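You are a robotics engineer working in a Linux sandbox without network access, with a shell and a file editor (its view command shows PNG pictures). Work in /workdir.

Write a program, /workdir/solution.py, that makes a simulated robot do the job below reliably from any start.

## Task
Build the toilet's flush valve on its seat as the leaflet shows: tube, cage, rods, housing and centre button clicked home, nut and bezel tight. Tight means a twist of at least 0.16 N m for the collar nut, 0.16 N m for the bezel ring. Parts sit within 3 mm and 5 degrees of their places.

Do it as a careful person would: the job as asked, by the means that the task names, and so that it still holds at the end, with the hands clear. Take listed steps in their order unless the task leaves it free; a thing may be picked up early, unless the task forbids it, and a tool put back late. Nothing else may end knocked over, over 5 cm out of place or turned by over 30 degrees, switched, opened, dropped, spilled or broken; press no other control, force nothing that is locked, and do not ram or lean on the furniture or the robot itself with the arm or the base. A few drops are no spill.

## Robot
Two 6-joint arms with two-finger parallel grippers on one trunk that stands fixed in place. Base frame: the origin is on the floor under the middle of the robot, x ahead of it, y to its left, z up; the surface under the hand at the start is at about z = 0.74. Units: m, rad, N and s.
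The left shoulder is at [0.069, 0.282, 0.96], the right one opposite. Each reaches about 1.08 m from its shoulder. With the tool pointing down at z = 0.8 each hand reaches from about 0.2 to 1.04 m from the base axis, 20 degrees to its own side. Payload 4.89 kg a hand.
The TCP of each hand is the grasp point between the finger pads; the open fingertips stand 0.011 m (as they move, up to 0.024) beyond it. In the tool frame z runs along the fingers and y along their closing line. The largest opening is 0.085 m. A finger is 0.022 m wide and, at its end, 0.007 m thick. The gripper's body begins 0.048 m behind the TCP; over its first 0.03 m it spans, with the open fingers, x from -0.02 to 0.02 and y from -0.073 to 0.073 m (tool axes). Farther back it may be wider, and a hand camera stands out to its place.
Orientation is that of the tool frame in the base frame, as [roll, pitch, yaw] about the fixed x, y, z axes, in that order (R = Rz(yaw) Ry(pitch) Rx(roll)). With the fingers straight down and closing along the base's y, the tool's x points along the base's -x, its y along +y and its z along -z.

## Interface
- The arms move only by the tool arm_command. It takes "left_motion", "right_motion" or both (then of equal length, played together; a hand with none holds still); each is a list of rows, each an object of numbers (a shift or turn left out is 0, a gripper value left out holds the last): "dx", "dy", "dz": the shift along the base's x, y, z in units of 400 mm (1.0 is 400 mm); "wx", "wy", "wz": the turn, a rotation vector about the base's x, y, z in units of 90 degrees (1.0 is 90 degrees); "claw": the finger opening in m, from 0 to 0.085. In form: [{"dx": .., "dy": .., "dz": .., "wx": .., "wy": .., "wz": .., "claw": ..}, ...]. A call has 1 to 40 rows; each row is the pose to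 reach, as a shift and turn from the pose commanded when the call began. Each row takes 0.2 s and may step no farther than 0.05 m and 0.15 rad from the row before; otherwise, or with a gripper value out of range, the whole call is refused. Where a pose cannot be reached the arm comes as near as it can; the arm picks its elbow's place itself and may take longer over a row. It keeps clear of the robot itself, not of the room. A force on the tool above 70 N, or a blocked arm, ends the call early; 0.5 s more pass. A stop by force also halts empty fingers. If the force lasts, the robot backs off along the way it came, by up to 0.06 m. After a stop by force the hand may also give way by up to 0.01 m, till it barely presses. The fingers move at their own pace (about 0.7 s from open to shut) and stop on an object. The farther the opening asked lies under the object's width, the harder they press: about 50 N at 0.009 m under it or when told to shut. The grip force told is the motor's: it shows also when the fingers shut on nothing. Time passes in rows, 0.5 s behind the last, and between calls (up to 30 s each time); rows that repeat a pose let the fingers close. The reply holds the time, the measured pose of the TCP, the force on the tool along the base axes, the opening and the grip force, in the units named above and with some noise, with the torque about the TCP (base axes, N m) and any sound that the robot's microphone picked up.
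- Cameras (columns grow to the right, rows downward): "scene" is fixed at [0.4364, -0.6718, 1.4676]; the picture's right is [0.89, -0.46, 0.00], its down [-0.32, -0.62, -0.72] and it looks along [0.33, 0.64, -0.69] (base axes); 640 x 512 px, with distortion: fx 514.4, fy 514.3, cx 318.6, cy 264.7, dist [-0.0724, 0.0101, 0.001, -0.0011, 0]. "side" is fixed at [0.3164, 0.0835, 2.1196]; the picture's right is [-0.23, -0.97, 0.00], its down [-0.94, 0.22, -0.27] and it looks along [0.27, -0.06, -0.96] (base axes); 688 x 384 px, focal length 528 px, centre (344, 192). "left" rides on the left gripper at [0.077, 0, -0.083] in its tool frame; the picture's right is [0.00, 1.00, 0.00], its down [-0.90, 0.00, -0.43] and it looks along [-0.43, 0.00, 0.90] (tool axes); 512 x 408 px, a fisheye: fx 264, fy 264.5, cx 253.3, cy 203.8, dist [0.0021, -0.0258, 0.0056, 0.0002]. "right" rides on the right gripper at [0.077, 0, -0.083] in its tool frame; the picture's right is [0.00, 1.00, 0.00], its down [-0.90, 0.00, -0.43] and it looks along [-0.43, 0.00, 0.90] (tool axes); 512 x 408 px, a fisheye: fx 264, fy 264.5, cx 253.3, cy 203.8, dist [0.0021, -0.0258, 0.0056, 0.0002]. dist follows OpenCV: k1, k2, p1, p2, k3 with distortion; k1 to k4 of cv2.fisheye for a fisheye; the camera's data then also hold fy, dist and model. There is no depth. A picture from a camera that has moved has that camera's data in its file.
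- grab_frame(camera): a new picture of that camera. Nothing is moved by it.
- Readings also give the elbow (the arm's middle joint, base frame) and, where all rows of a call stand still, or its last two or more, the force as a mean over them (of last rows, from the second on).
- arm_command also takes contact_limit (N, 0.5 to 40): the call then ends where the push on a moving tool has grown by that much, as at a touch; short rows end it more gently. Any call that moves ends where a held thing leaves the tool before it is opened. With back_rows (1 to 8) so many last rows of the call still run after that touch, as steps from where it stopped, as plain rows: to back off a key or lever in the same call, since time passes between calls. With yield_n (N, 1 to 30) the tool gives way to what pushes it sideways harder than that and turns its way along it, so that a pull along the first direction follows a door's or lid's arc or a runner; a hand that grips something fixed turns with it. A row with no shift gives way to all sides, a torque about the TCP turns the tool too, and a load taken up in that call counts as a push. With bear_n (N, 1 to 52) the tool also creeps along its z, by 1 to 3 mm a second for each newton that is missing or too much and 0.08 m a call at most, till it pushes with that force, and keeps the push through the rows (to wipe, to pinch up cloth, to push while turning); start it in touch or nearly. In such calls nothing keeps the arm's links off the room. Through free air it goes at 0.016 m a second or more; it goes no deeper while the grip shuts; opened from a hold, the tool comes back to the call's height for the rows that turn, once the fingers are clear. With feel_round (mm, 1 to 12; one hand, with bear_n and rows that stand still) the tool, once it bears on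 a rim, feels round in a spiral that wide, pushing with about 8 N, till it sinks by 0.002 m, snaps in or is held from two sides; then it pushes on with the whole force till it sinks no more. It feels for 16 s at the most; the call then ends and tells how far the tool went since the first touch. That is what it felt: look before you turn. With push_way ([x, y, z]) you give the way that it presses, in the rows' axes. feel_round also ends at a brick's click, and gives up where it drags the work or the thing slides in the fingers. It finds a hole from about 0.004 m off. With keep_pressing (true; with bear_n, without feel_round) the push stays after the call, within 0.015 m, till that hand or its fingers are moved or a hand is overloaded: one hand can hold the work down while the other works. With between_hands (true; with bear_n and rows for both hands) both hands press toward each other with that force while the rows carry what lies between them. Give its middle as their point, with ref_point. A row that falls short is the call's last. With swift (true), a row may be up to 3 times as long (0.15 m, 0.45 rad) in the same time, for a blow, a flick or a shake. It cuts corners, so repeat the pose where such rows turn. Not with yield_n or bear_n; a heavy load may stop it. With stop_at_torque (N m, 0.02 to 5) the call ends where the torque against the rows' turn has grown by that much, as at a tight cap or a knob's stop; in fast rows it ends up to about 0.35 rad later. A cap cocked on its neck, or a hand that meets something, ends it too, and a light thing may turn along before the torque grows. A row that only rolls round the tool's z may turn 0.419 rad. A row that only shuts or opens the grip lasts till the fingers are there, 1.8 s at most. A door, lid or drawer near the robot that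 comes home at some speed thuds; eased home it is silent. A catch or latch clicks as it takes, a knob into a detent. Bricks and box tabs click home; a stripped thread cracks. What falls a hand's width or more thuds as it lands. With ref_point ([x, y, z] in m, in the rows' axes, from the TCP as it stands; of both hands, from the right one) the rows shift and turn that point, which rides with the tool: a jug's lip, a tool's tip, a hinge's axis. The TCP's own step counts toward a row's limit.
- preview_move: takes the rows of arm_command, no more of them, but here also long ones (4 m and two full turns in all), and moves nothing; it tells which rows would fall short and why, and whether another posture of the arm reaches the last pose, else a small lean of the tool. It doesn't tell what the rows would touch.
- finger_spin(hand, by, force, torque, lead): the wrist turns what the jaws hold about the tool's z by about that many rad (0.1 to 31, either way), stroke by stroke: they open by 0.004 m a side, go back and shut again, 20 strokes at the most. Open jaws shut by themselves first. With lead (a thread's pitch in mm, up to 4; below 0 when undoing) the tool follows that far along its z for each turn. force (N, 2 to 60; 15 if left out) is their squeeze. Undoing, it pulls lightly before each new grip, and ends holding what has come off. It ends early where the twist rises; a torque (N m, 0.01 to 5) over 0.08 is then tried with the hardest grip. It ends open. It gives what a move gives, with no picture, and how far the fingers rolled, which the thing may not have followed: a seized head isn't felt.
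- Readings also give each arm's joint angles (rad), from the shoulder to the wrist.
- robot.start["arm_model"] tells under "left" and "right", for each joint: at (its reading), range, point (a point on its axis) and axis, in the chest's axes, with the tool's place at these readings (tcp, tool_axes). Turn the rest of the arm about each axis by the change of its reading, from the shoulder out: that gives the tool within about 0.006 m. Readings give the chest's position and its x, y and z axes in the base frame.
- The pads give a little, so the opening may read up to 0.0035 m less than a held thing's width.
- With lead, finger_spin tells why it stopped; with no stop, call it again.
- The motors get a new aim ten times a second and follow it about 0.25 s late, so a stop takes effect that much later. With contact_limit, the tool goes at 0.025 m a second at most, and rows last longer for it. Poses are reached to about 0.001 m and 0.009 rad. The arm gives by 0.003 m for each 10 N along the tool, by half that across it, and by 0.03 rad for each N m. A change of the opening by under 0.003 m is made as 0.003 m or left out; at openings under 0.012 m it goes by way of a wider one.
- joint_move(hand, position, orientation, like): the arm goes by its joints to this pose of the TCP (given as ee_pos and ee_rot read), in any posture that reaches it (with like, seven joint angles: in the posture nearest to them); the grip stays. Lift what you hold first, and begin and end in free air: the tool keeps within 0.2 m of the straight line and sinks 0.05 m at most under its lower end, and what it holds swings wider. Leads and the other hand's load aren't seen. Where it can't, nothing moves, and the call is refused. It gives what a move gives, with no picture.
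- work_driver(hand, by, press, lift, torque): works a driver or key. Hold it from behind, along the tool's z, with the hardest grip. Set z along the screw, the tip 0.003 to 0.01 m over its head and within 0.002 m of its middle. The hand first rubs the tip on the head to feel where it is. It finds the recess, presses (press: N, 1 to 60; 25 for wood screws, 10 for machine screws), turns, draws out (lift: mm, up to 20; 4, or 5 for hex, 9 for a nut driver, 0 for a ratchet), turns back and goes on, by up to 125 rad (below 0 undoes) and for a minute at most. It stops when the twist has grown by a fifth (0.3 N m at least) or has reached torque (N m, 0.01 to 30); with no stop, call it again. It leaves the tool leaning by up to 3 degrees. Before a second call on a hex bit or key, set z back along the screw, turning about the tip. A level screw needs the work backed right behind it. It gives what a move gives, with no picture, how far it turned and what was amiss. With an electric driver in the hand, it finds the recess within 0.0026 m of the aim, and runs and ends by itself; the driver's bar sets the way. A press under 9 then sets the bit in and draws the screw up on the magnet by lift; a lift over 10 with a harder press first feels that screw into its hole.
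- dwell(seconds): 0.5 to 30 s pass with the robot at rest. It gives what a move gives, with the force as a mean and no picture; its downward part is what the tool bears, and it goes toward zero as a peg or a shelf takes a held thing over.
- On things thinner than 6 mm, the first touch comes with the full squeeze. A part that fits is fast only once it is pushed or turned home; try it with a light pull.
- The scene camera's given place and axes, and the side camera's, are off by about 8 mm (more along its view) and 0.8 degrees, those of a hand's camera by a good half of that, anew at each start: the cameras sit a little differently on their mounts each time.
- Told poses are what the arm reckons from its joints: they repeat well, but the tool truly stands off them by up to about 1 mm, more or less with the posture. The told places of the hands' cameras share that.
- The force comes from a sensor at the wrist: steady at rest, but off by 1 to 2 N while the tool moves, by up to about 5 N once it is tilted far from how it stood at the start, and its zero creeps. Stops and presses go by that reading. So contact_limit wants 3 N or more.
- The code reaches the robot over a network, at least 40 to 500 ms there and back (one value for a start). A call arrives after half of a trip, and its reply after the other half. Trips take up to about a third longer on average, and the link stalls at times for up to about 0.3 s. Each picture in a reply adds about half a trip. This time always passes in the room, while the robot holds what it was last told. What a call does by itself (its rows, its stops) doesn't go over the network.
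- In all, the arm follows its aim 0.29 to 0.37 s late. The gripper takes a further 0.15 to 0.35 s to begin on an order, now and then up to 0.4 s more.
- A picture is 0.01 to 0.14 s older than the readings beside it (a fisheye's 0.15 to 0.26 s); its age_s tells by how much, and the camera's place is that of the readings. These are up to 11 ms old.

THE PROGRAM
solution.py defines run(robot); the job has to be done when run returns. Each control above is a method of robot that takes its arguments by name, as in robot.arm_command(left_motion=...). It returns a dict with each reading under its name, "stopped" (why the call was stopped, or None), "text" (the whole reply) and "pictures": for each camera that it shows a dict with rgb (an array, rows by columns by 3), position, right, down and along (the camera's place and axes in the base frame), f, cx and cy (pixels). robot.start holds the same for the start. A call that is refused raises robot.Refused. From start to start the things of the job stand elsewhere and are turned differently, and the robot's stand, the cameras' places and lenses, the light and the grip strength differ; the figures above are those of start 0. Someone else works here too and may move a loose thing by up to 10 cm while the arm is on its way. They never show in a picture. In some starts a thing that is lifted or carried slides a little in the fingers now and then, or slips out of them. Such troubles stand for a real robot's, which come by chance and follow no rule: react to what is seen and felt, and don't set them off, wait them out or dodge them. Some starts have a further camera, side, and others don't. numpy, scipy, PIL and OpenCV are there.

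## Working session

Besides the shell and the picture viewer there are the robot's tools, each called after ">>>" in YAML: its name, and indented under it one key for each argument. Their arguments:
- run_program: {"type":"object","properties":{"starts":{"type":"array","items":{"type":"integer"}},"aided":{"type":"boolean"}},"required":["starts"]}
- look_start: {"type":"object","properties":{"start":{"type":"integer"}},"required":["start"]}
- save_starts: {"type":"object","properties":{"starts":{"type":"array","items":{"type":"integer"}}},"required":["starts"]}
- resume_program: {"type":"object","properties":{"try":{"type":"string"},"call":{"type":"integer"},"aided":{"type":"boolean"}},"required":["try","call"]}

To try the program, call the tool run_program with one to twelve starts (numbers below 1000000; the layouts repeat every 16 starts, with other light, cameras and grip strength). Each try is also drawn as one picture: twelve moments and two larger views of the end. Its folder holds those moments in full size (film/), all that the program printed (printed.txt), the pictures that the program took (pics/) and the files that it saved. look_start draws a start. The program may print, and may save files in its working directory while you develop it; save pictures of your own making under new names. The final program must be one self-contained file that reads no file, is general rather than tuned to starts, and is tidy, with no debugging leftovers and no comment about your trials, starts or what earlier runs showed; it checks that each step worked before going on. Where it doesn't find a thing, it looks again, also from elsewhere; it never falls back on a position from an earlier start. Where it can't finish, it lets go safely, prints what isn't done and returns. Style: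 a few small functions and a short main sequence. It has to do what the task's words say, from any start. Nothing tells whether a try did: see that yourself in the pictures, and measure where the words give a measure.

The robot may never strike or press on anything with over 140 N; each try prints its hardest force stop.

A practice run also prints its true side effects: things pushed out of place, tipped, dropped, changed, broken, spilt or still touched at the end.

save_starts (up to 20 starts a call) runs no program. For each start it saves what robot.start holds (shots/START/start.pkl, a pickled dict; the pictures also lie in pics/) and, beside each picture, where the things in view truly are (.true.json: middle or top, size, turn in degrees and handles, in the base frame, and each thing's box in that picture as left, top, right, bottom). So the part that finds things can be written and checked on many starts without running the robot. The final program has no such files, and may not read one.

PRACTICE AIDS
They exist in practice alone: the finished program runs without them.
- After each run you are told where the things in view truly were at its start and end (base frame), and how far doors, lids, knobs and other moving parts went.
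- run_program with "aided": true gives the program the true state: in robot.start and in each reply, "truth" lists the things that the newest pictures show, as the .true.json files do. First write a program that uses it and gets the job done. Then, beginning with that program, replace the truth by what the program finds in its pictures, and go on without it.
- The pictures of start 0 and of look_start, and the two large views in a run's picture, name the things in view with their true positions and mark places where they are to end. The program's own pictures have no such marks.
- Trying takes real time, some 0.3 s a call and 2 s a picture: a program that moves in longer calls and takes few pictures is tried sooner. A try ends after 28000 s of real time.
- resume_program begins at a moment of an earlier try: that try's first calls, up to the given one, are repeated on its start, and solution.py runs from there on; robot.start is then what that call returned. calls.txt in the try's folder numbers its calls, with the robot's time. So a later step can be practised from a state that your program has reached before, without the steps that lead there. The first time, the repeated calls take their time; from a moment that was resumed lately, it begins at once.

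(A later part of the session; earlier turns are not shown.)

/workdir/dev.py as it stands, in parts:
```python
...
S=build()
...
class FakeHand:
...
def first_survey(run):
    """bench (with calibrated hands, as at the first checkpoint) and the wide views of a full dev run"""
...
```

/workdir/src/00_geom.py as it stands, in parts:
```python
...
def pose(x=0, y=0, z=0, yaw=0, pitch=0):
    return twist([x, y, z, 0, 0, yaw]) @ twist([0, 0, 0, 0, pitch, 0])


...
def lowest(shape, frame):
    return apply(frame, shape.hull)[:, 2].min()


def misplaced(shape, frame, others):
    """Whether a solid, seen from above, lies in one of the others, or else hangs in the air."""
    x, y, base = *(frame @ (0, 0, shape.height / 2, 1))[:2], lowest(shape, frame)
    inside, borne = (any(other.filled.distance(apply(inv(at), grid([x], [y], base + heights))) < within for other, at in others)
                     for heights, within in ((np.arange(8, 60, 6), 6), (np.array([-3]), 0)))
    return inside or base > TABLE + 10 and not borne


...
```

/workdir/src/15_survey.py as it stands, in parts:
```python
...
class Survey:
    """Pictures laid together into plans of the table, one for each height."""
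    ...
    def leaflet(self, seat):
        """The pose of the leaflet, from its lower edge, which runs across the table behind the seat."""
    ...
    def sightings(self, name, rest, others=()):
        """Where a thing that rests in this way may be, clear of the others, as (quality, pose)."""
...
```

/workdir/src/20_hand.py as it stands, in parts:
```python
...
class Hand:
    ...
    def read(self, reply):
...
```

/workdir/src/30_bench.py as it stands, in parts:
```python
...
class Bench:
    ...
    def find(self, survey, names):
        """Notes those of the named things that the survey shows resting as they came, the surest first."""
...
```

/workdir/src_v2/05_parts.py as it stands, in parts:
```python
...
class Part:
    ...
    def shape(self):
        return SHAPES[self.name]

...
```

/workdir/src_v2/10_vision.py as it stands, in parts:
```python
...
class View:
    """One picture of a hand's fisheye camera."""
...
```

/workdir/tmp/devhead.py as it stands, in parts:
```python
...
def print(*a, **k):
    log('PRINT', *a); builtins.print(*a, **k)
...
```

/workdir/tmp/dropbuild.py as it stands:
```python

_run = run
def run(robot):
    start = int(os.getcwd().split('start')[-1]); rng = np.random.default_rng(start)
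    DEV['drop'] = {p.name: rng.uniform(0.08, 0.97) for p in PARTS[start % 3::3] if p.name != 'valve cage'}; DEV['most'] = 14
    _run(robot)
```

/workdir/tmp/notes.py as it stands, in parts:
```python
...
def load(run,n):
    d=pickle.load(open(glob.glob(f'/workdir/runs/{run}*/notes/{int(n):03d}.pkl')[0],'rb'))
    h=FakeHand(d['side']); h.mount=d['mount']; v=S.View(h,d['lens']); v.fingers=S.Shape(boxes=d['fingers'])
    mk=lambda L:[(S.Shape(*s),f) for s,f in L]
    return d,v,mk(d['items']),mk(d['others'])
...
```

```bash
cd /workdir && cat src/40_plan.py src/50_job.py
```

```text
# ---------------------------------------------------------------- choosing a grip

AMPLE = 6       # more room than this round the hand is no better
LOOK = 50       # a part is looked at from this far over its grip
HOVER = 18      # and its place from this far over its first touch
SPARE = 12      # the fingers open this much wider than a part
SWING = 0.17    # a hand turns this far each way beside the one that holds the work
EVERY = np.arange(24) * np.pi / 12
SIDEWAYS = (1.35, np.pi / 2, 1.1, 1.8, 0.9, 2.05)       # leans for a slim part that lies
TIPPING = (0, 0.78, -0.78, 0.97, -0.6, 0.6, -0.97)      # and for one that is set down, perhaps turned by a quarter


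@dataclass
class Plan:
    hand: Hand
    part: Part
    grip: np.ndarray    # the tool's pose in the part's frame
    goal: np.ndarray    # the part's pose where it goes
    slide: float        # how far over that it is let go


def grip_pose(part, lean, shift):
    """The tool in the part's frame, with the lowest corner of the pads at the part's floor."""
    beyond = min(8 * abs(np.sin(lean)), part.depth - 11 * abs(np.cos(lean)))
    tip = tool_pose(shift - beyond * np.sign(lean), 0, part.floor + 11 * abs(np.sin(lean)), 0, lean)
    return twist(part.base) @ tip @ pose(z=-fingertip(part.width))


def room(hand, tool, gap, solids):
    """The least distance from the hand and its arm to the solids; below 0 if it would touch the table."""
    if lowest(whole_hand(round(gap)), tool) < TABLE + 1:
        return -AMPLE
    return min(spacing(whole_hand(round(gap)), tool, solids), hand.arm_room(tool, solids))


def merit(hand, tool, gap, solids, ceiling):
    """How well the hand can go straight down to this pose; below 0 it cannot."""
    if not hand.reaches([tool]):
        return -99
    column = [raised(tool, height) for height in np.linspace(0, max(ceiling + 40 - tool[2, 3], 0), 5)[1:]]
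    drawn = [near for far, near in zip(column, hand.drawn_in(column)) if norm(far - near) > 1]
    return min([AMPLE, room(hand, tool, gap, solids)] + [room(hand, near, gap, solids) - 5 for near in drawn])


def awkward(hand, tool):
    """A small cost for a wrist that is turned far, an arm that is stretched or a pose that has given trouble."""
    _, axis, end = hand.wrist(tool)
    return (0.5 * (1 + tool[:3, 0] @ axis / norm(axis)) + max(norm(end - hand.base) - 740, 0) / 60
            + sum(near(tool, other, 25, 0.6) for other in hand.shunned))


def good_turns(hand, frame, grip, turns, gap, solids, ceiling, point, hover):
    """The turns of a grip about a part's axis that leave room for the hand, as (worth, turn), the best first.

    From hover above it, the camera should see the point.
    """
    good = []
    tools = [(frame @ pose(yaw=turn) @ grip, turn) for turn in turns]
    for cost, turn, tool in sorted(((awkward(hand, tool), turn, tool) for tool, turn in tools), key=lambda entry: entry[0]):
        while good and max(good)[0] >= AMPLE - cost:
            yield good.pop(good.index(max(good)))
        clear = merit(hand, tool, gap, solids, ceiling)
        if clear > 0.5:
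            sight = np.linspace(point, (raised(tool, hover) @ CAMERA)[:3, 3], 30)[5:]
            good.append((clear - cost - 4 + min([4] + [shape.distance(apply(inv(at), sight)) / 3 for shape, at in solids]), turn))
    yield from sorted(good, reverse=True)


def choose_grip(bench, part, frame, goal):
    """The hand and the grip with the most room, both where the part is and where it goes."""
    solids, ceiling = bench.solids(part.name), bench.ceiling()
    top = (frame @ pose(z=part.shape.height * (frame[2, 2] > -0.5)))[:3, 3]
    options = [(4 * abs(lean - part.leans[0]) + 0.5 * (shift != -4 * bool(part.x)) + slide / 20
                + 0.3 * (hand.sign * (frame - goal)[1, 3] < 0), hand, grip_pose(part, lean, shift), slide)
               for hand, lean, shift, slide in itertools.product(bench.hands, part.leans, (0, 4, -4), part.slides)]
    best, plan = -99, None
    for cost, hand, grip, slide in sorted(options, key=lambda option: option[0]):
        if 2 * AMPLE - cost <= best:
            break
        picks = good_turns(hand, frame, grip, part.turns or EVERY, part.width + SPARE, solids, ceiling, top, LOOK)
        for worth, pick in itertools.islice(picks, 1):
            own = pose(yaw=pick) @ grip
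            load = [apply(inv(own), part.shape.hull)]
            for more, turn in good_turns(hand, raised(goal, slide), own, (0, np.pi) if part.turns else EVERY, part.width + 6,
                                         solids, ceiling, raised(goal, part.way)[:3, 3], part.way + HOVER - slide):
                if worth + more - cost <= best:
                    break
                if hand.route(frame @ own, raised(goal, part.way + HOVER) @ pose(yaw=turn) @ own, ceiling, solids, load):
                    best, plan = worth + more - cost, Plan(hand, part, own, goal @ pose(yaw=turn), slide)
    return plan


def table_moves(part, upright):
    """Ways to grip a part that stands (1), lies (0) or is upside down (-1), each with how it may then be set down."""
    height, radius = part.shape.height, part.shape.radius
    part = replace(part, mate="", x=0, slides=(0,), leans=TIPPING)
    if upright == 1:
        return [(part, pose())]
    part = replace(part, depth=radius - 1.6)
    if upright == -1:
        return [(replace(part, width=2 * radius, floor=max(height - 30, 2), base=(0, 0, height, np.pi, 0, 0)), lying(part.shape))]
    floors = (part.floor, height / 2 - 11, -3) if part.width > 2 * radius - 1 else (part.floor,)
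    ways = [replace(part, floor=floor, leans=SIDEWAYS) for floor in floors]
    if height < 70:
        ways.append(replace(part, width=height, floor=-min(radius - 4, 16), leans=(0,), base=(0, 0, height / 2, np.pi / 2, 0, 0)))
    return [(part, pose())] * (part.name not in SLIM) + [(way, lying(part.shape)) for way in ways]


def choose_move(bench, part, frame, detours=2):
    """The first move of a part's way home: straight there, or to a free spot where it is easier to grip."""
    upright, slim = round(frame[2, 2]), part.name in SLIM
    if upright == 1 or upright == 0 and slim:
        own = part if upright else replace(part, leans=SIDEWAYS, depth=part.shape.radius - 1.6)
        plan = choose_grip(bench, own, frame, bench.home(part))
        if plan:
            return plan
    for moved, rest in table_moves(part, upright):
        more = int(rest[2, 2] < 0.5 and not slim)
        if more < detours and choose_grip(bench, moved, frame, frame):
            for yaw, place in itertools.product((np.pi, np.pi / 2, -np.pi / 2), bench.free_places(part.name)):
                plan = choose_grip(bench, moved, frame, pose(*place, TABLE, yaw) @ rest)
                if plan and choose_move(bench, part, plan.goal, more):
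                    return plan


def choose_pair(bench, still, turning):
    """A hand and pose that hold one built part from the side, and a hand and pose that turn another from above."""
    ceiling, options = bench.ceiling(), []
    for (holder, turner), lean, turn in itertools.product((bench.hands, bench.hands[::-1]), (np.pi / 2, -np.pi / 2), EVERY):
        side = bench.home(still) @ pose(yaw=turn) @ grip_pose(still, lean, 0)
        for quarter in (np.pi / 2, -np.pi / 2):
            top = bench.home(turning) @ pose(yaw=turn + quarter) @ grip_pose(turning, 0, 0)
            ends = [top @ pose(yaw=angle) for angle in (-SWING, SWING)]
            if holder.reaches([side]) and turner.reaches(ends):
                apart = norm(holder.bones(side)[:, None] - turner.bones(top), axis=-1).min()
                beside = [(whole_hand(round(still.width)), side)]
                clear = min(merit(holder, side, still.width + SPARE, bench.solids(still.name, "bezel ring"), ceiling),
                            *(spacing(whole_hand(round(turning.width) + 6), end, beside) for end in ends))
                options.append((min(clear, 3) + min(apart, 260) / 50 - awkward(holder, side), clear, holder, side, turner, top))
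    options = [option for option in options if option[1] > 0]
    if not options:
        raise Failed(f"the {still.name} cannot be held")
    say("pair", [(round(o[0], 1), round(o[1], 1), o[2].side, np.round(o[3][:3, 2], 2), round(o[3][2, 0])) for o in sorted(options, key=lambda o: -o[0])[:3]])
    return max(options, key=lambda option: option[0])[2:]


# ---------------------------------------------------------------- taking a part

def spot(bench, view, name):
    """Corrects where a loose thing stands from a picture."""
    shape, before, others = SHAPES[name], bench.at[name], bench.solids(name)
    turns = name in TWO_ENDED or abs(before[2, 2]) < 0.5
    pivot = level(before @ pose(z=shape.height / 2))
    frame = search(view, shape, before, {0: (10, 0.8), 1: (10, 0.8), 5: (0.09 * turns, 0.03)}, pivot, others)
    frame = refine([view], shape, frame, (1.5, 1.5, 0.1, 0, 0, 0.03 * turns), pivot, others)
    fit = quality([view], shape, frame, others)
    note("spot", name, view, [(shape, frame)], others, fit=fit, moved=(frame - before)[:3, 3])
    if fit < SURE or norm((frame - before)[:3, 3]) > 7:
        raise Failed(f"the {name} is not where it was")
    if top_mark([view], name, frame, others) < 0:
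        raise Failed(f"the {name} lies the other way round")
    bench.at[name] = frame


def take(bench, plan):
    """Grips the part and lifts it, away from anything that it might catch on."""
    hand, part = plan.hand, plan.part
    bench.travel(hand, raised(bench.at[part.name] @ plan.grip, LOOK), part.width + SPARE)
    spot(bench, hand.look(), part.name)
    if not hand.creep(bench.at[part.name] @ plan.grip):
        raise Failed(f"something is in the way of the {part.name}")
    hand.clasp(part)
    hand.load, hand.held, hand.source = part, inv(plan.grip), bench.at.pop(part.name)
    ways = [pose()] + [pose(6 * np.cos(turn), 6 * np.sin(turn)) for turn in EVERY[::3]]
    solids = [solid for solid in bench.solids("holder") if solid[0].boxes]
    aside = max(ways, key=lambda way: min([3] + [spacing(part.shape, way @ raised(hand.source, height), solids)
                                                 for height in (8, 16, 24)]) - norm(way[:3, 3]) / 10)
    hand.send(line(hand.pose, aside @ raised(hand.pose, 2), 3) + line(aside @ raised(hand.pose, 2), aside @ raised(hand.pose, 25), 8))


def see_held(bench, hand, view, doubt=1.45):
    """Corrects how the part sits in the fingers; it has slid only if that fits the picture doubt times better."""
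    part, others = hand.load, bench.solids()
    start, pivot = view.tool @ hand.held, view.tool @ pose(z=fingertip(part.width) - 10)
    slid = search(view, part.shape, start, {0: (8, 0.8), 2: (10, 1), 4: (0.24, 0.03)}, pivot, others)
    fits = [refine([view], part.shape, frame, (1, 0.7, 1, 0.004, 0.02, 0), pivot, others) for frame in (start, slid)]
    if part.name == "valve cage":
        fits = [refine([view], part.shape, frame, (0, 0, 0, 0, 0, 0.02), None, others) for frame in fits]
    stayed, moved = (quality([view], part.shape, frame, others) for frame in fits)
    new = inv(view.tool) @ fits[int(moved > doubt * stayed + 0.02)]
    note("held", part.name, view, [(part.shape, view.tool @ new)], others, fit=[stayed, moved], moved=(new - hand.held)[:3, 3], tilt=turn_vector(new @ inv(hand.held)))
    hand.held = new


# ---------------------------------------------------------------- putting it in place

SEATED = {"rests": 3.8, "clicks": 5.5, "screws": 9.3}   # how far over its home a part may be when it is first felt to stop


def release(bench, hand, frame):
    bench.at[hand.load.name] = frame
    hand.let_go()
    hand.move(raised(hand.pose, 40), step=15)


def set_down(bench, hand, goal):
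    """Puts the held part down away from the valve."""
    bench.travel(hand, raised(goal, 25) @ inv(hand.held))
    see_held(bench, hand, hand.look())
    hand.move(raised(goal, 20) @ inv(hand.held), step=6)
    hand.creep(raised(goal, -8) @ inv(hand.held), 3, 4)
    say("set down", (hand.pose @ hand.held - goal)[:3, 3])
    release(bench, hand, goal)


def see_place(bench, hand, view):
    """How far the picture shows the way in to lie beside where it was thought."""
    part = hand.load
    shape, frame = SHAPES[part.mate], bench.at[part.mate]
    others = bench.solids(part.mate) + [(part.shape, view.tool @ hand.held)]
    entry = level(raised(bench.home(part), part.way))
    new = refine([view], shape, frame, (1, 1, 0.1, 0.005, 0.005, 0.005 * (part.mate in TWO_ENDED)), entry, others)
    note("mate", part.mate, view, [(shape, new)], others, fit=quality([view], shape, new, others), moved=(new @ inv(frame) @ entry - entry)[:3, 3], tilt=turn_vector(new @ inv(frame)))
    return (new @ inv(frame) @ entry - entry)[:2, 3]


def align(bench, plan, doubt):
    """Brings the held part just over its mate; returns its home as the hand's camera sees it."""
    hand, part, shifts = plan.hand, plan.part, []
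    bench.travel(hand, raised(plan.goal, part.way + HOVER) @ inv(hand.held))
    for height in (5, 2):
        view = hand.look()
        see_held(bench, hand, view, doubt)
        shifts.append(see_place(bench, hand, view))
        home = pose(*np.mean(shifts, axis=0)) @ plan.goal
        hand.move(raised(home, part.way + height) @ inv(hand.held), step=6)
    return home


def lower(plan, home):
    """Lowers the held part onto its mate, feeling round where it catches; tells whether it went down."""
    hand = plan.hand
    for attempt in range(4):
        if attempt:
            hand.bear([hand.pose] * 5, 12, feel_round=3)
            brief(hand)
            home = pose(*(hand.pose @ hand.held - home)[:2, 3]) @ home
        hand.creep(raised(home, plan.slide or -6) @ inv(hand.held), step=3)
        say("down", (hand.pose @ hand.held - home)[:3, 3], hand.force)
        if (hand.pose @ hand.held - home)[2, 3] < plan.slide + SEATED[plan.part.joint]:
            return True
    return False


def fit(bench, plan):
    """Puts the held part home and lets it go there."""
    hand, part = plan.hand, plan.part
    if not any(lower(plan, align(bench, plan, doubt)) for doubt in (1.45, 1.15)):
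        raise Failed(f"the {part.name} does not go down")
    for force in (22, 30) * (part.joint == "clicks"):
        if bench.unclicked() >= 0:
            hand.press(force)
            say("press", force, (hand.pose @ hand.held - plan.goal)[:3, 3], hand.force, bench.unclicked())
    bench.built.append(part.name)
    release(bench, hand, bench.home(part))
    check(bench, hand, part)


# ---------------------------------------------------------------- making it fast

SNUG, TIGHT = 0.12, 0.24    # N m
PAIRS = {"collar nut": (PART["collar nut"], replace(PART["overflow tube"], floor=156), -1),     # held, turned, and which way
         "bezel ring": (replace(PART["button housing"], floor=-2), PART["bezel ring"], 1)}


def press_top(bench, part, force):
    """Pushes on a built part with the fingertips."""
    height, gap = PRESSED[part.name]
    home = bench.home(part)
    plan = choose_grip(bench, replace(part, mate="", floor=height, width=gap), home, home)
    if plan:
        hand, tool = plan.hand, home @ plan.grip
        bench.travel(hand, raised(tool, 15), gap)
        hand.creep(raised(tool, -5), 3)
        if force > 40:
            hand.bear([hand.pose] * 8, force)
        else:
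            hand.press(force)
        say("top", part.name, force, (hand.pose - tool)[:3, 3], hand.force, bench.unclicked())
        hand.send([raised(hand.pose, 45)] * 3)


def secure(bench, part):
    """Presses the built parts, the likeliest first and ever harder, until every click has been heard."""
    clicking = [other for other in PARTS if other.name in bench.built and other.name in PRESSED]
    topmost = [other for other in clicking if not other.x and not other.turns][-1:]
    presses = itertools.product([other for other in clicking if other.x or other.turns][::-1] + topmost, (28, 40, 52))
    for other, force in sorted(presses, key=lambda press: (press[0] is not part, press[1], not press[0].x or press[0].name != part.mate)):
        if bench.unclicked() > 0:
            press_top(bench, other, force)
    if bench.unclicked() > 0:
        raise Failed(f"with the {part.name} on, a click is not home")


def run_down(bench, part):
    """Turns a part down its thread, stroke by stroke. Bearing down on it keeps the tube from turning along."""
    home, turned_by = bench.home(part), 0
    top = home @ grip_pose(part, 0, 0)
    hand = max(bench.hands, key=lambda hand: (hand.reaches([top @ pose(yaw=hand.roll(top))]), -norm((hand.pose - top)[:3, 3])))
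    for stroke in range(8):
        tool = raised(top, max(7 - turned_by / np.pi, 1.5))
        tool = tool @ pose(yaw=hand.roll(tool) - 2.8)
        if stroke:
            hand.send([raised(hand.pose, 22) @ pose(yaw=angle) for angle in np.linspace(0, hand.roll(hand.pose) - 2.8, 18)]
                      + [raised(tool, 22)] * 2)
        else:
            bench.travel(hand, raised(tool, 15), part.width + SPARE)
        hand.move(tool, step=8)
        hand.clasp(part)
        snug = not hand.bear([hand.pose @ pose(yaw=0.15 * max(row - 2, 0)) for row in range(40)], 18, stop_at_torque=SNUG)
        turned_by += 2.8 - hand.roll(hand.pose)
        say("stroke", snug, turned_by, (hand.pose - tool)[:3, 3], hand.force, hand.reply[hand.side + "_wrist_torque"][2])
        hand.let_go(SPARE)
        if turned_by > (16 if snug else 21):
            break
    hand.send([raised(hand.pose, 40)] * 3)


def wind(turner, part, top, way):
    """Turns a part in short strokes until two in a row are stopped by the twist."""
    start, stops = top @ pose(yaw=-way * SWING), 0
    for _ in range(30):
        if not turner.creep(start):
            raise Failed(f"something is in the way of the {part.name}")
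        turner.clasp(part)
        turner.send([turner.pose @ pose(yaw=way * angle) for angle in np.linspace(0, 2 * SWING, 12)], stop_at_torque=TIGHT)
        stops = (stops + 1) * ("torque grew" in str(turner.reply["stopped"]))
        say("turn", stops, turn_vector(inv(start) @ turner.pose)[2], (turner.pose - top)[:3, 3], turner.force, turner.reply[turner.side + "_wrist_torque"][2])
        turner.let_go(6)
        if stops == 2:
            return
    raise Failed("the thread does not come tight")


def tighten(bench, part):
    """One hand holds the work from the side while the other turns from above."""
    still, turning, way = PAIRS[part.name]
    holder, side, turner, top = choose_pair(bench, still, turning)
    bench.travel(holder, side @ pose(z=-LOOK), still.width + SPARE)
    try:
        if not holder.creep(side):
            raise Failed(f"something is in the way of the {still.name}")
        holder.clasp(still)
        say("holder", (holder.pose - side)[:3, 3], holder.force, holder.gap)
        bench.over(turner, raised(top, 30) @ pose(yaw=-way * SWING), turning.width + 6, 80)
        wind(turner, turning, top, way)
    finally:
        holder.grip(still.width + SPARE)
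        bench.park(turner, 80)
        holder.move(side @ pose(z=-LOOK), step=15)


def check(bench, hand, part):
    view, others = hand.look(), bench.solids(part.name)
    home = bench.home(part)
    frame = search(view, part.shape, raised(home, 3), {2: (5, 0.5)}, None, others)
    frame = refine([view], part.shape, frame, (0.5, 0.5, 1, 0, 0, 0), None, others)
    note("check", part.name, view, [(part.shape, frame)], others, fit=quality([view], part.shape, frame, others), moved=(frame - home)[:3, 3])


# ---------------------------------------------------------------- the job

def put_back(bench):
    for hand in bench.hands:
        if hand.load:
            set_down(bench, hand, hand.source)


def carry(bench, part):
    """Makes one move of a part's way home."""
    if part.name not in bench.at:
        raise Failed(f"the {part.name} was not found")
    source = bench.at[part.name]
    plan = choose_move(bench, part, source)
    if not plan:
        bench.misses.append((part.name, source))
        raise Failed(f"the {part.name} cannot be gripped where it is")
    say(part.name, plan.hand.side, "lean", np.arccos(np.clip(-plan.grip[2, 2], -1, 1)), "slide", plan.slide, "to", plan.part.mate or plan.goal[:3, 2:].T.ravel())
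    try:
        take(bench, plan)
        if plan.part.mate:
            fit(bench, plan)
        else:
            set_down(bench, plan.hand, plan.goal)
    except Failed:
        plan.hand.shunned += [source @ plan.grip, plan.goal @ plan.grip]
        if part.name in bench.at:
            bench.misses.append((part.name, source))
        raise


def build(bench, part):
    """Brings one part home and makes it fast, starting afresh where something goes wrong."""
    for attempt in range(9):
        try:
            put_back(bench)
            if attempt and part.name not in bench.built:
                checkpoint(bench, "trouble", quiet=True)
                look_again(bench, part, 25 * (attempt % 3 - 1))
                say({k: np.round(v[:3, 3]).astype(int).tolist() for k, v in bench.at.items() if k not in bench.built})
                checkpoint(bench, "looked again", quiet=True)
            for _ in range(4):
                if part.name not in bench.built:
                    carry(bench, part)
            if part.name in bench.built:
                if part.joint == "screws":
                    run_down(bench, part)
                    checkpoint(bench, "run down", quiet=True)
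                    tighten(bench, part)
                secure(bench, part)
                return
        except Failed as trouble:
            print(f"Trying again: {trouble}.")
            DEV["fails"] += 1
            if DEV["fails"] > DEV.get("most", 8): raise
    raise Failed(f"the {part.name} could not be fitted")


def stand_clear(bench):
    """Sets down what is still held and takes both hands away."""
    with suppress(Failed):
        put_back(bench)
    for hand in bench.hands:
        with suppress(Failed):
            if hand.load:
                hand.creep(raised(hand.pose, TABLE - hand.pose[2, 3]))
                hand.let_go()
            bench.park(hand)


def run(robot):
    robot = Spy(robot)
    bench, done = Bench(robot), 0
    try:
        look_round(bench)
        say("missing", [name for name in SHAPES if name not in bench.at])
        for part in PARTS:
            checkpoint(bench, "before " + part.name, quiet=True)
            build(bench, part)
            done += 1
        print("The valve is built.")
    except Failed as trouble:
        print(f"Stopped: {trouble}. Not done: {', '.join(part.name for part in PARTS[done:])}.")
    stand_clear(bench)
```

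```bash
cd /workdir && python - <<'E'
import re
p='src/00_geom.py'; s=open(p).read()
s=s.replace("x, y, base = *(frame @ (0, 0, shape.height / 2, 1))[:2], lowest(shape, frame)","x, y, base = *(frame @ (0, 0, shape.height / 2, 1))[:2], min(lowest(shape, frame), frame[2, 3])")
open(p,'w').write(s)
E
./build.sh tmp/dropbuild.py; cat dev.py; cat tmp/surv27.py; ls runs | tail -40
```

```text
"""offline helpers"""
import glob, pickle, json, time, types, sys
def build(parts=None):
    src=''.join(open(f).read() for f in sorted(glob.glob('/workdir/src/*.py')))
    m=types.ModuleType('sol'); sys.modules['sol']=m; exec(compile(src,'sol','exec'),m.__dict__); return m
S=build()
import numpy as np, cv2
class FakeHand:
    def __init__(s,side): s.side=side; s.mount=np.eye(4); s.gap=85
def overview(i):
    hands={s:FakeHand(s) for s in('left','right')}
    log=pickle.load(open(glob.glob(f'/workdir/runs/00[67]_start{i}/overview.pkl')[0],'rb'))
    return hands,[S.View(hands[s],p) for s,g,p in log]
def truth(i):
    seen={}
    for f in glob.glob(f'/workdir/shots/{i}/pics/*.true.json'):
        for t in json.load(open(f))['things']: seen[(t['name'],tuple(t['centre']))]=t
    return list(seen.values())
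def sheet(ims,n,f):
    ims=list(ims)
    while len(ims)%n: ims.append(np.zeros_like(ims[0]))
    cv2.imwrite(f,np.vstack([np.hstack(ims[i:i+n]) for i in range(0,len(ims),n)]))
def overlay(view,items,scale=2,crop=None,others=()):
    """items: (shape,pose); crop: half size in px round the first item"""
    im=cv2.resize(view.rgb.astype(np.uint8)[...,::-1],None,fx=scale,fy=scale,interpolation=cv2.INTER_CUBIC)
    c=None
    for k,(sh,fr) in enumerate(items):
        e=view.outline(sh,fr,[o for j,o in enumerate(items) if j!=k]+list(others))
        if len(e)==0: continue
        at=view.pixels(S.apply(fr,e[:,:3]))
        if c is None: c=(at.min(0)+at.max(0))/2
        for p in at: cv2.circle(im,tuple(int(v) for v in np.rint(((p+.5)*scale-.5)*16)),12,[(0,0,255),(255,0,255),(0,255,255),(255,255,0)][k%4],-1,cv2.LINE_AA,4)
    if crop:
        if c is None: c=np.array([256,204])
        im=cv2.getRectSubPix(im,(2*crop*scale,2*crop*scale),tuple(float(round(v)) for v in c*scale))
    return im
_cal={}
def survey(i,run='0*'):
    """calibrated survey views of a collecting run"""
    f=sorted(glob.glob(f'/workdir/runs/{run}_start{i}/overview.pkl'))[-1]
    log=pickle.load(open(f,'rb'))
    hands={s:FakeHand(s) for s in('left','right')}
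    V=[(t,S.View(hands[s],p)) for t,s,g,p in log]
    cf=f.replace('overview.pkl','cal.pkl')
    try: m,seat=pickle.load(open(cf,'rb'))
    except FileNotFoundError:
        seat0=max(S.Survey([V[0][1]]).sightings('seat',np.eye(4)),key=lambda e:e[0])[1]
        for s in hands: seat=S.calibrate([v for t,v in V if v.hand.side==s],seat0)
        m={s:hands[s].mount for s in hands}; pickle.dump((m,seat),open(cf,'wb'))
    for s in hands: hands[s].mount=m[s]
    return hands,seat,V
def truthd(i):
    return {t['name']:t for t in truth(i)}
def fake_bench(i):
    r=types.SimpleNamespace(start=pickle.load(open(f'/workdir/shots/{i}/start.pkl','rb')))
    return S.Bench(r)
SEATS={0:(720,-50),1:(570,100),2:(620,0),3:(670,100),4:(620,50),5:(620,-50),6:(670,100),7:(720,50),8:(520,50),9:(720,-50),10:(620,-100),11:(570,-50),12:(670,-100),13:(670,-50),14:(720,0),15:(570,0)}
def first_survey(run):
    """bench (with calibrated hands, as at the first checkpoint) and the wide views of a full dev run"""
    d=glob.glob(f'/workdir/runs/{run}')[0]; start=int(d.split('start')[-1])
    st=pickle.load(open(min(glob.glob(d+'/state_*.pkl'),key=lambda f:int(f.split('_')[-1][:-4])),'rb'))
    b=fake_bench(start%16); hands={h.side:h for h in b.hands}
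    for h,m in zip(b.hands,st['mounts']): h.mount=m
    fs=[f for f in sorted(glob.glob(d+'/pics/*.png')) if '/000_' not in f]
    n=sum('grab_frame' in l for l in open(d+'/calls.txt').read().split('\n')[:st['calls']]); views=[]
    for f in fs[1:n]:
        p=json.load(open(f[:-3]+'json')); p['rgb']=cv2.imread(f)[...,::-1].copy(); v=S.View(hands[f.split('_')[-1][:-4]],p)
        if v.tool[2,3]>S.TABLE+250 and v.tool[2,3]<S.TABLE+300: views.append(v)
    return b,st,views
import sys; sys.path.insert(0,'/workdir')
from dev import *
np.set_printoptions(suppress=True,precision=2,linewidth=200)
S.say=lambda *a:None
for run in sys.argv[1:]:
    b,st,views=first_survey(run); t0=time.time()
    sv=S.Survey(views); at=st['at']; out=[]
    for name in ('valve cage','collar nut','button housing','ring button','centre button','bezel ring','small float','holder'):
        rest=S.lying(S.SHAPES[name]) if name=='centre button' else S.pose()
        mid=lambda f:(f@S.pose(z=S.SHAPES[name].height/2))[:2,3]
        f=sv.sightings(name,rest,[(S.SHAPES[n],at[n]) for n in ('seat','leaflet')])
        tr=[q for q,p in f if np.linalg.norm(mid(p)-mid(at[name]))<4]
        fa=[q for q,p in f if np.linalg.norm(mid(p)-mid(at[name]))>=4 and not S.crowded(S.SHAPES[name],p,[(S.SHAPES[n],at[n]) for n in at])]
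        out.append('%s %.2f/%.2f'%(name[:8],max(tr,default=0),max(fa,default=0)))
    print(run[-2:],len(views),'lum %3.0f'%np.median([np.median(v.rgb) for v in views]),' '.join(out),round(time.time()-t0),flush=True)
023_start3
023_start6
023_start8
023_start9
024_start9
025_start9
026_start9
027_start16
027_start17
027_start18
027_start19
027_start20
027_start21
027_start22
027_start23
027_start26
027_start29
027_start30
027_start31
028_start0
028_start1
028_start2
028_start3
028_start4
028_start5
028_start6
028_start7
028_start8
029_start32
029_start33
029_start34
029_start35
029_start36
029_start37
029_start40
029_start41
029_start42
029_start43
029_start44
029_start45
```

```bash
cd /workdir && cat > tmp/smoke.py <<'E'
import sys; sys.path.insert(0,'/workdir')
from dev import *
np.set_printoptions(suppress=True,precision=2,linewidth=200)
S.say=lambda *a:None
for run in sys.argv[1:]:
    b,st,views=first_survey(run); t0=time.time()
    d=glob.glob(f'/workdir/runs/{run}')[0]
    f=[f for f in sorted(glob.glob(d+'/pics/*.png')) if '/000_' not in f][0]
    p=json.load(open(f[:-3]+'json')); p['rgb']=cv2.imread(f)[...,::-1].copy()
    v=S.View(FakeHand('left'),p)
    fit,frame=max(S.Survey([v]).sightings('seat',S.pose()),key=lambda e:e[0],default=(0,None))
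    at=st['at']
    b.at={'seat':at['seat']}
    sv=S.Survey(views); b.at['leaflet']=sv.leaflet(at['seat'])
    for _ in range(2): b.find(sv,S.SHAPES)
    print(run,'seat %.2f'%fit,(frame-at['seat'])[:2,3],'missing',[n for n in at if n not in b.at],'differ',[n for n in at if n in b.at and np.linalg.norm((b.at[n]-at[n])[:3,3])>2],round(time.time()-t0),flush=True)
E
(python tmp/smoke.py 027_start16 027_start17 027_start18 027_start19 027_start20 027_start21 & python tmp/smoke.py 027_start22 027_start23 027_start26 027_start29 027_start30 027_start31; wait)
```

```text
027_start16 seat 0.64 [3.16 3.04] missing [] differ [] 28
027_start22 seat 0.45 [ 1.97 -1.42] missing [] differ [] 29
027_start17 seat 0.50 [ 2.28 -6.8 ] missing [] differ [] 28
027_start23 seat 0.55 [-0.87  4.98] missing [] differ [] 28
027_start18 seat 0.60 [-2.5   2.14] missing [] differ [] 29
027_start26 seat 0.44 [4.04 5.48] missing [] differ [] 28
027_start29 seat 0.71 [-2.92 -9.08] missing [] differ [] 27
027_start19 seat 0.47 [-0.49 -3.06] missing [] differ [] 27
027_start20 seat 0.58 [-3.07 -2.55] missing [] differ [] 27
027_start30 seat 0.65 [-2.36 -5.23] missing [] differ [] 27
027_start31 seat 0.47 [-2.18 -1.88] missing [] differ [] 27
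027_start21 seat 0.70 [-0.56 -0.74] missing [] differ [] 28
```

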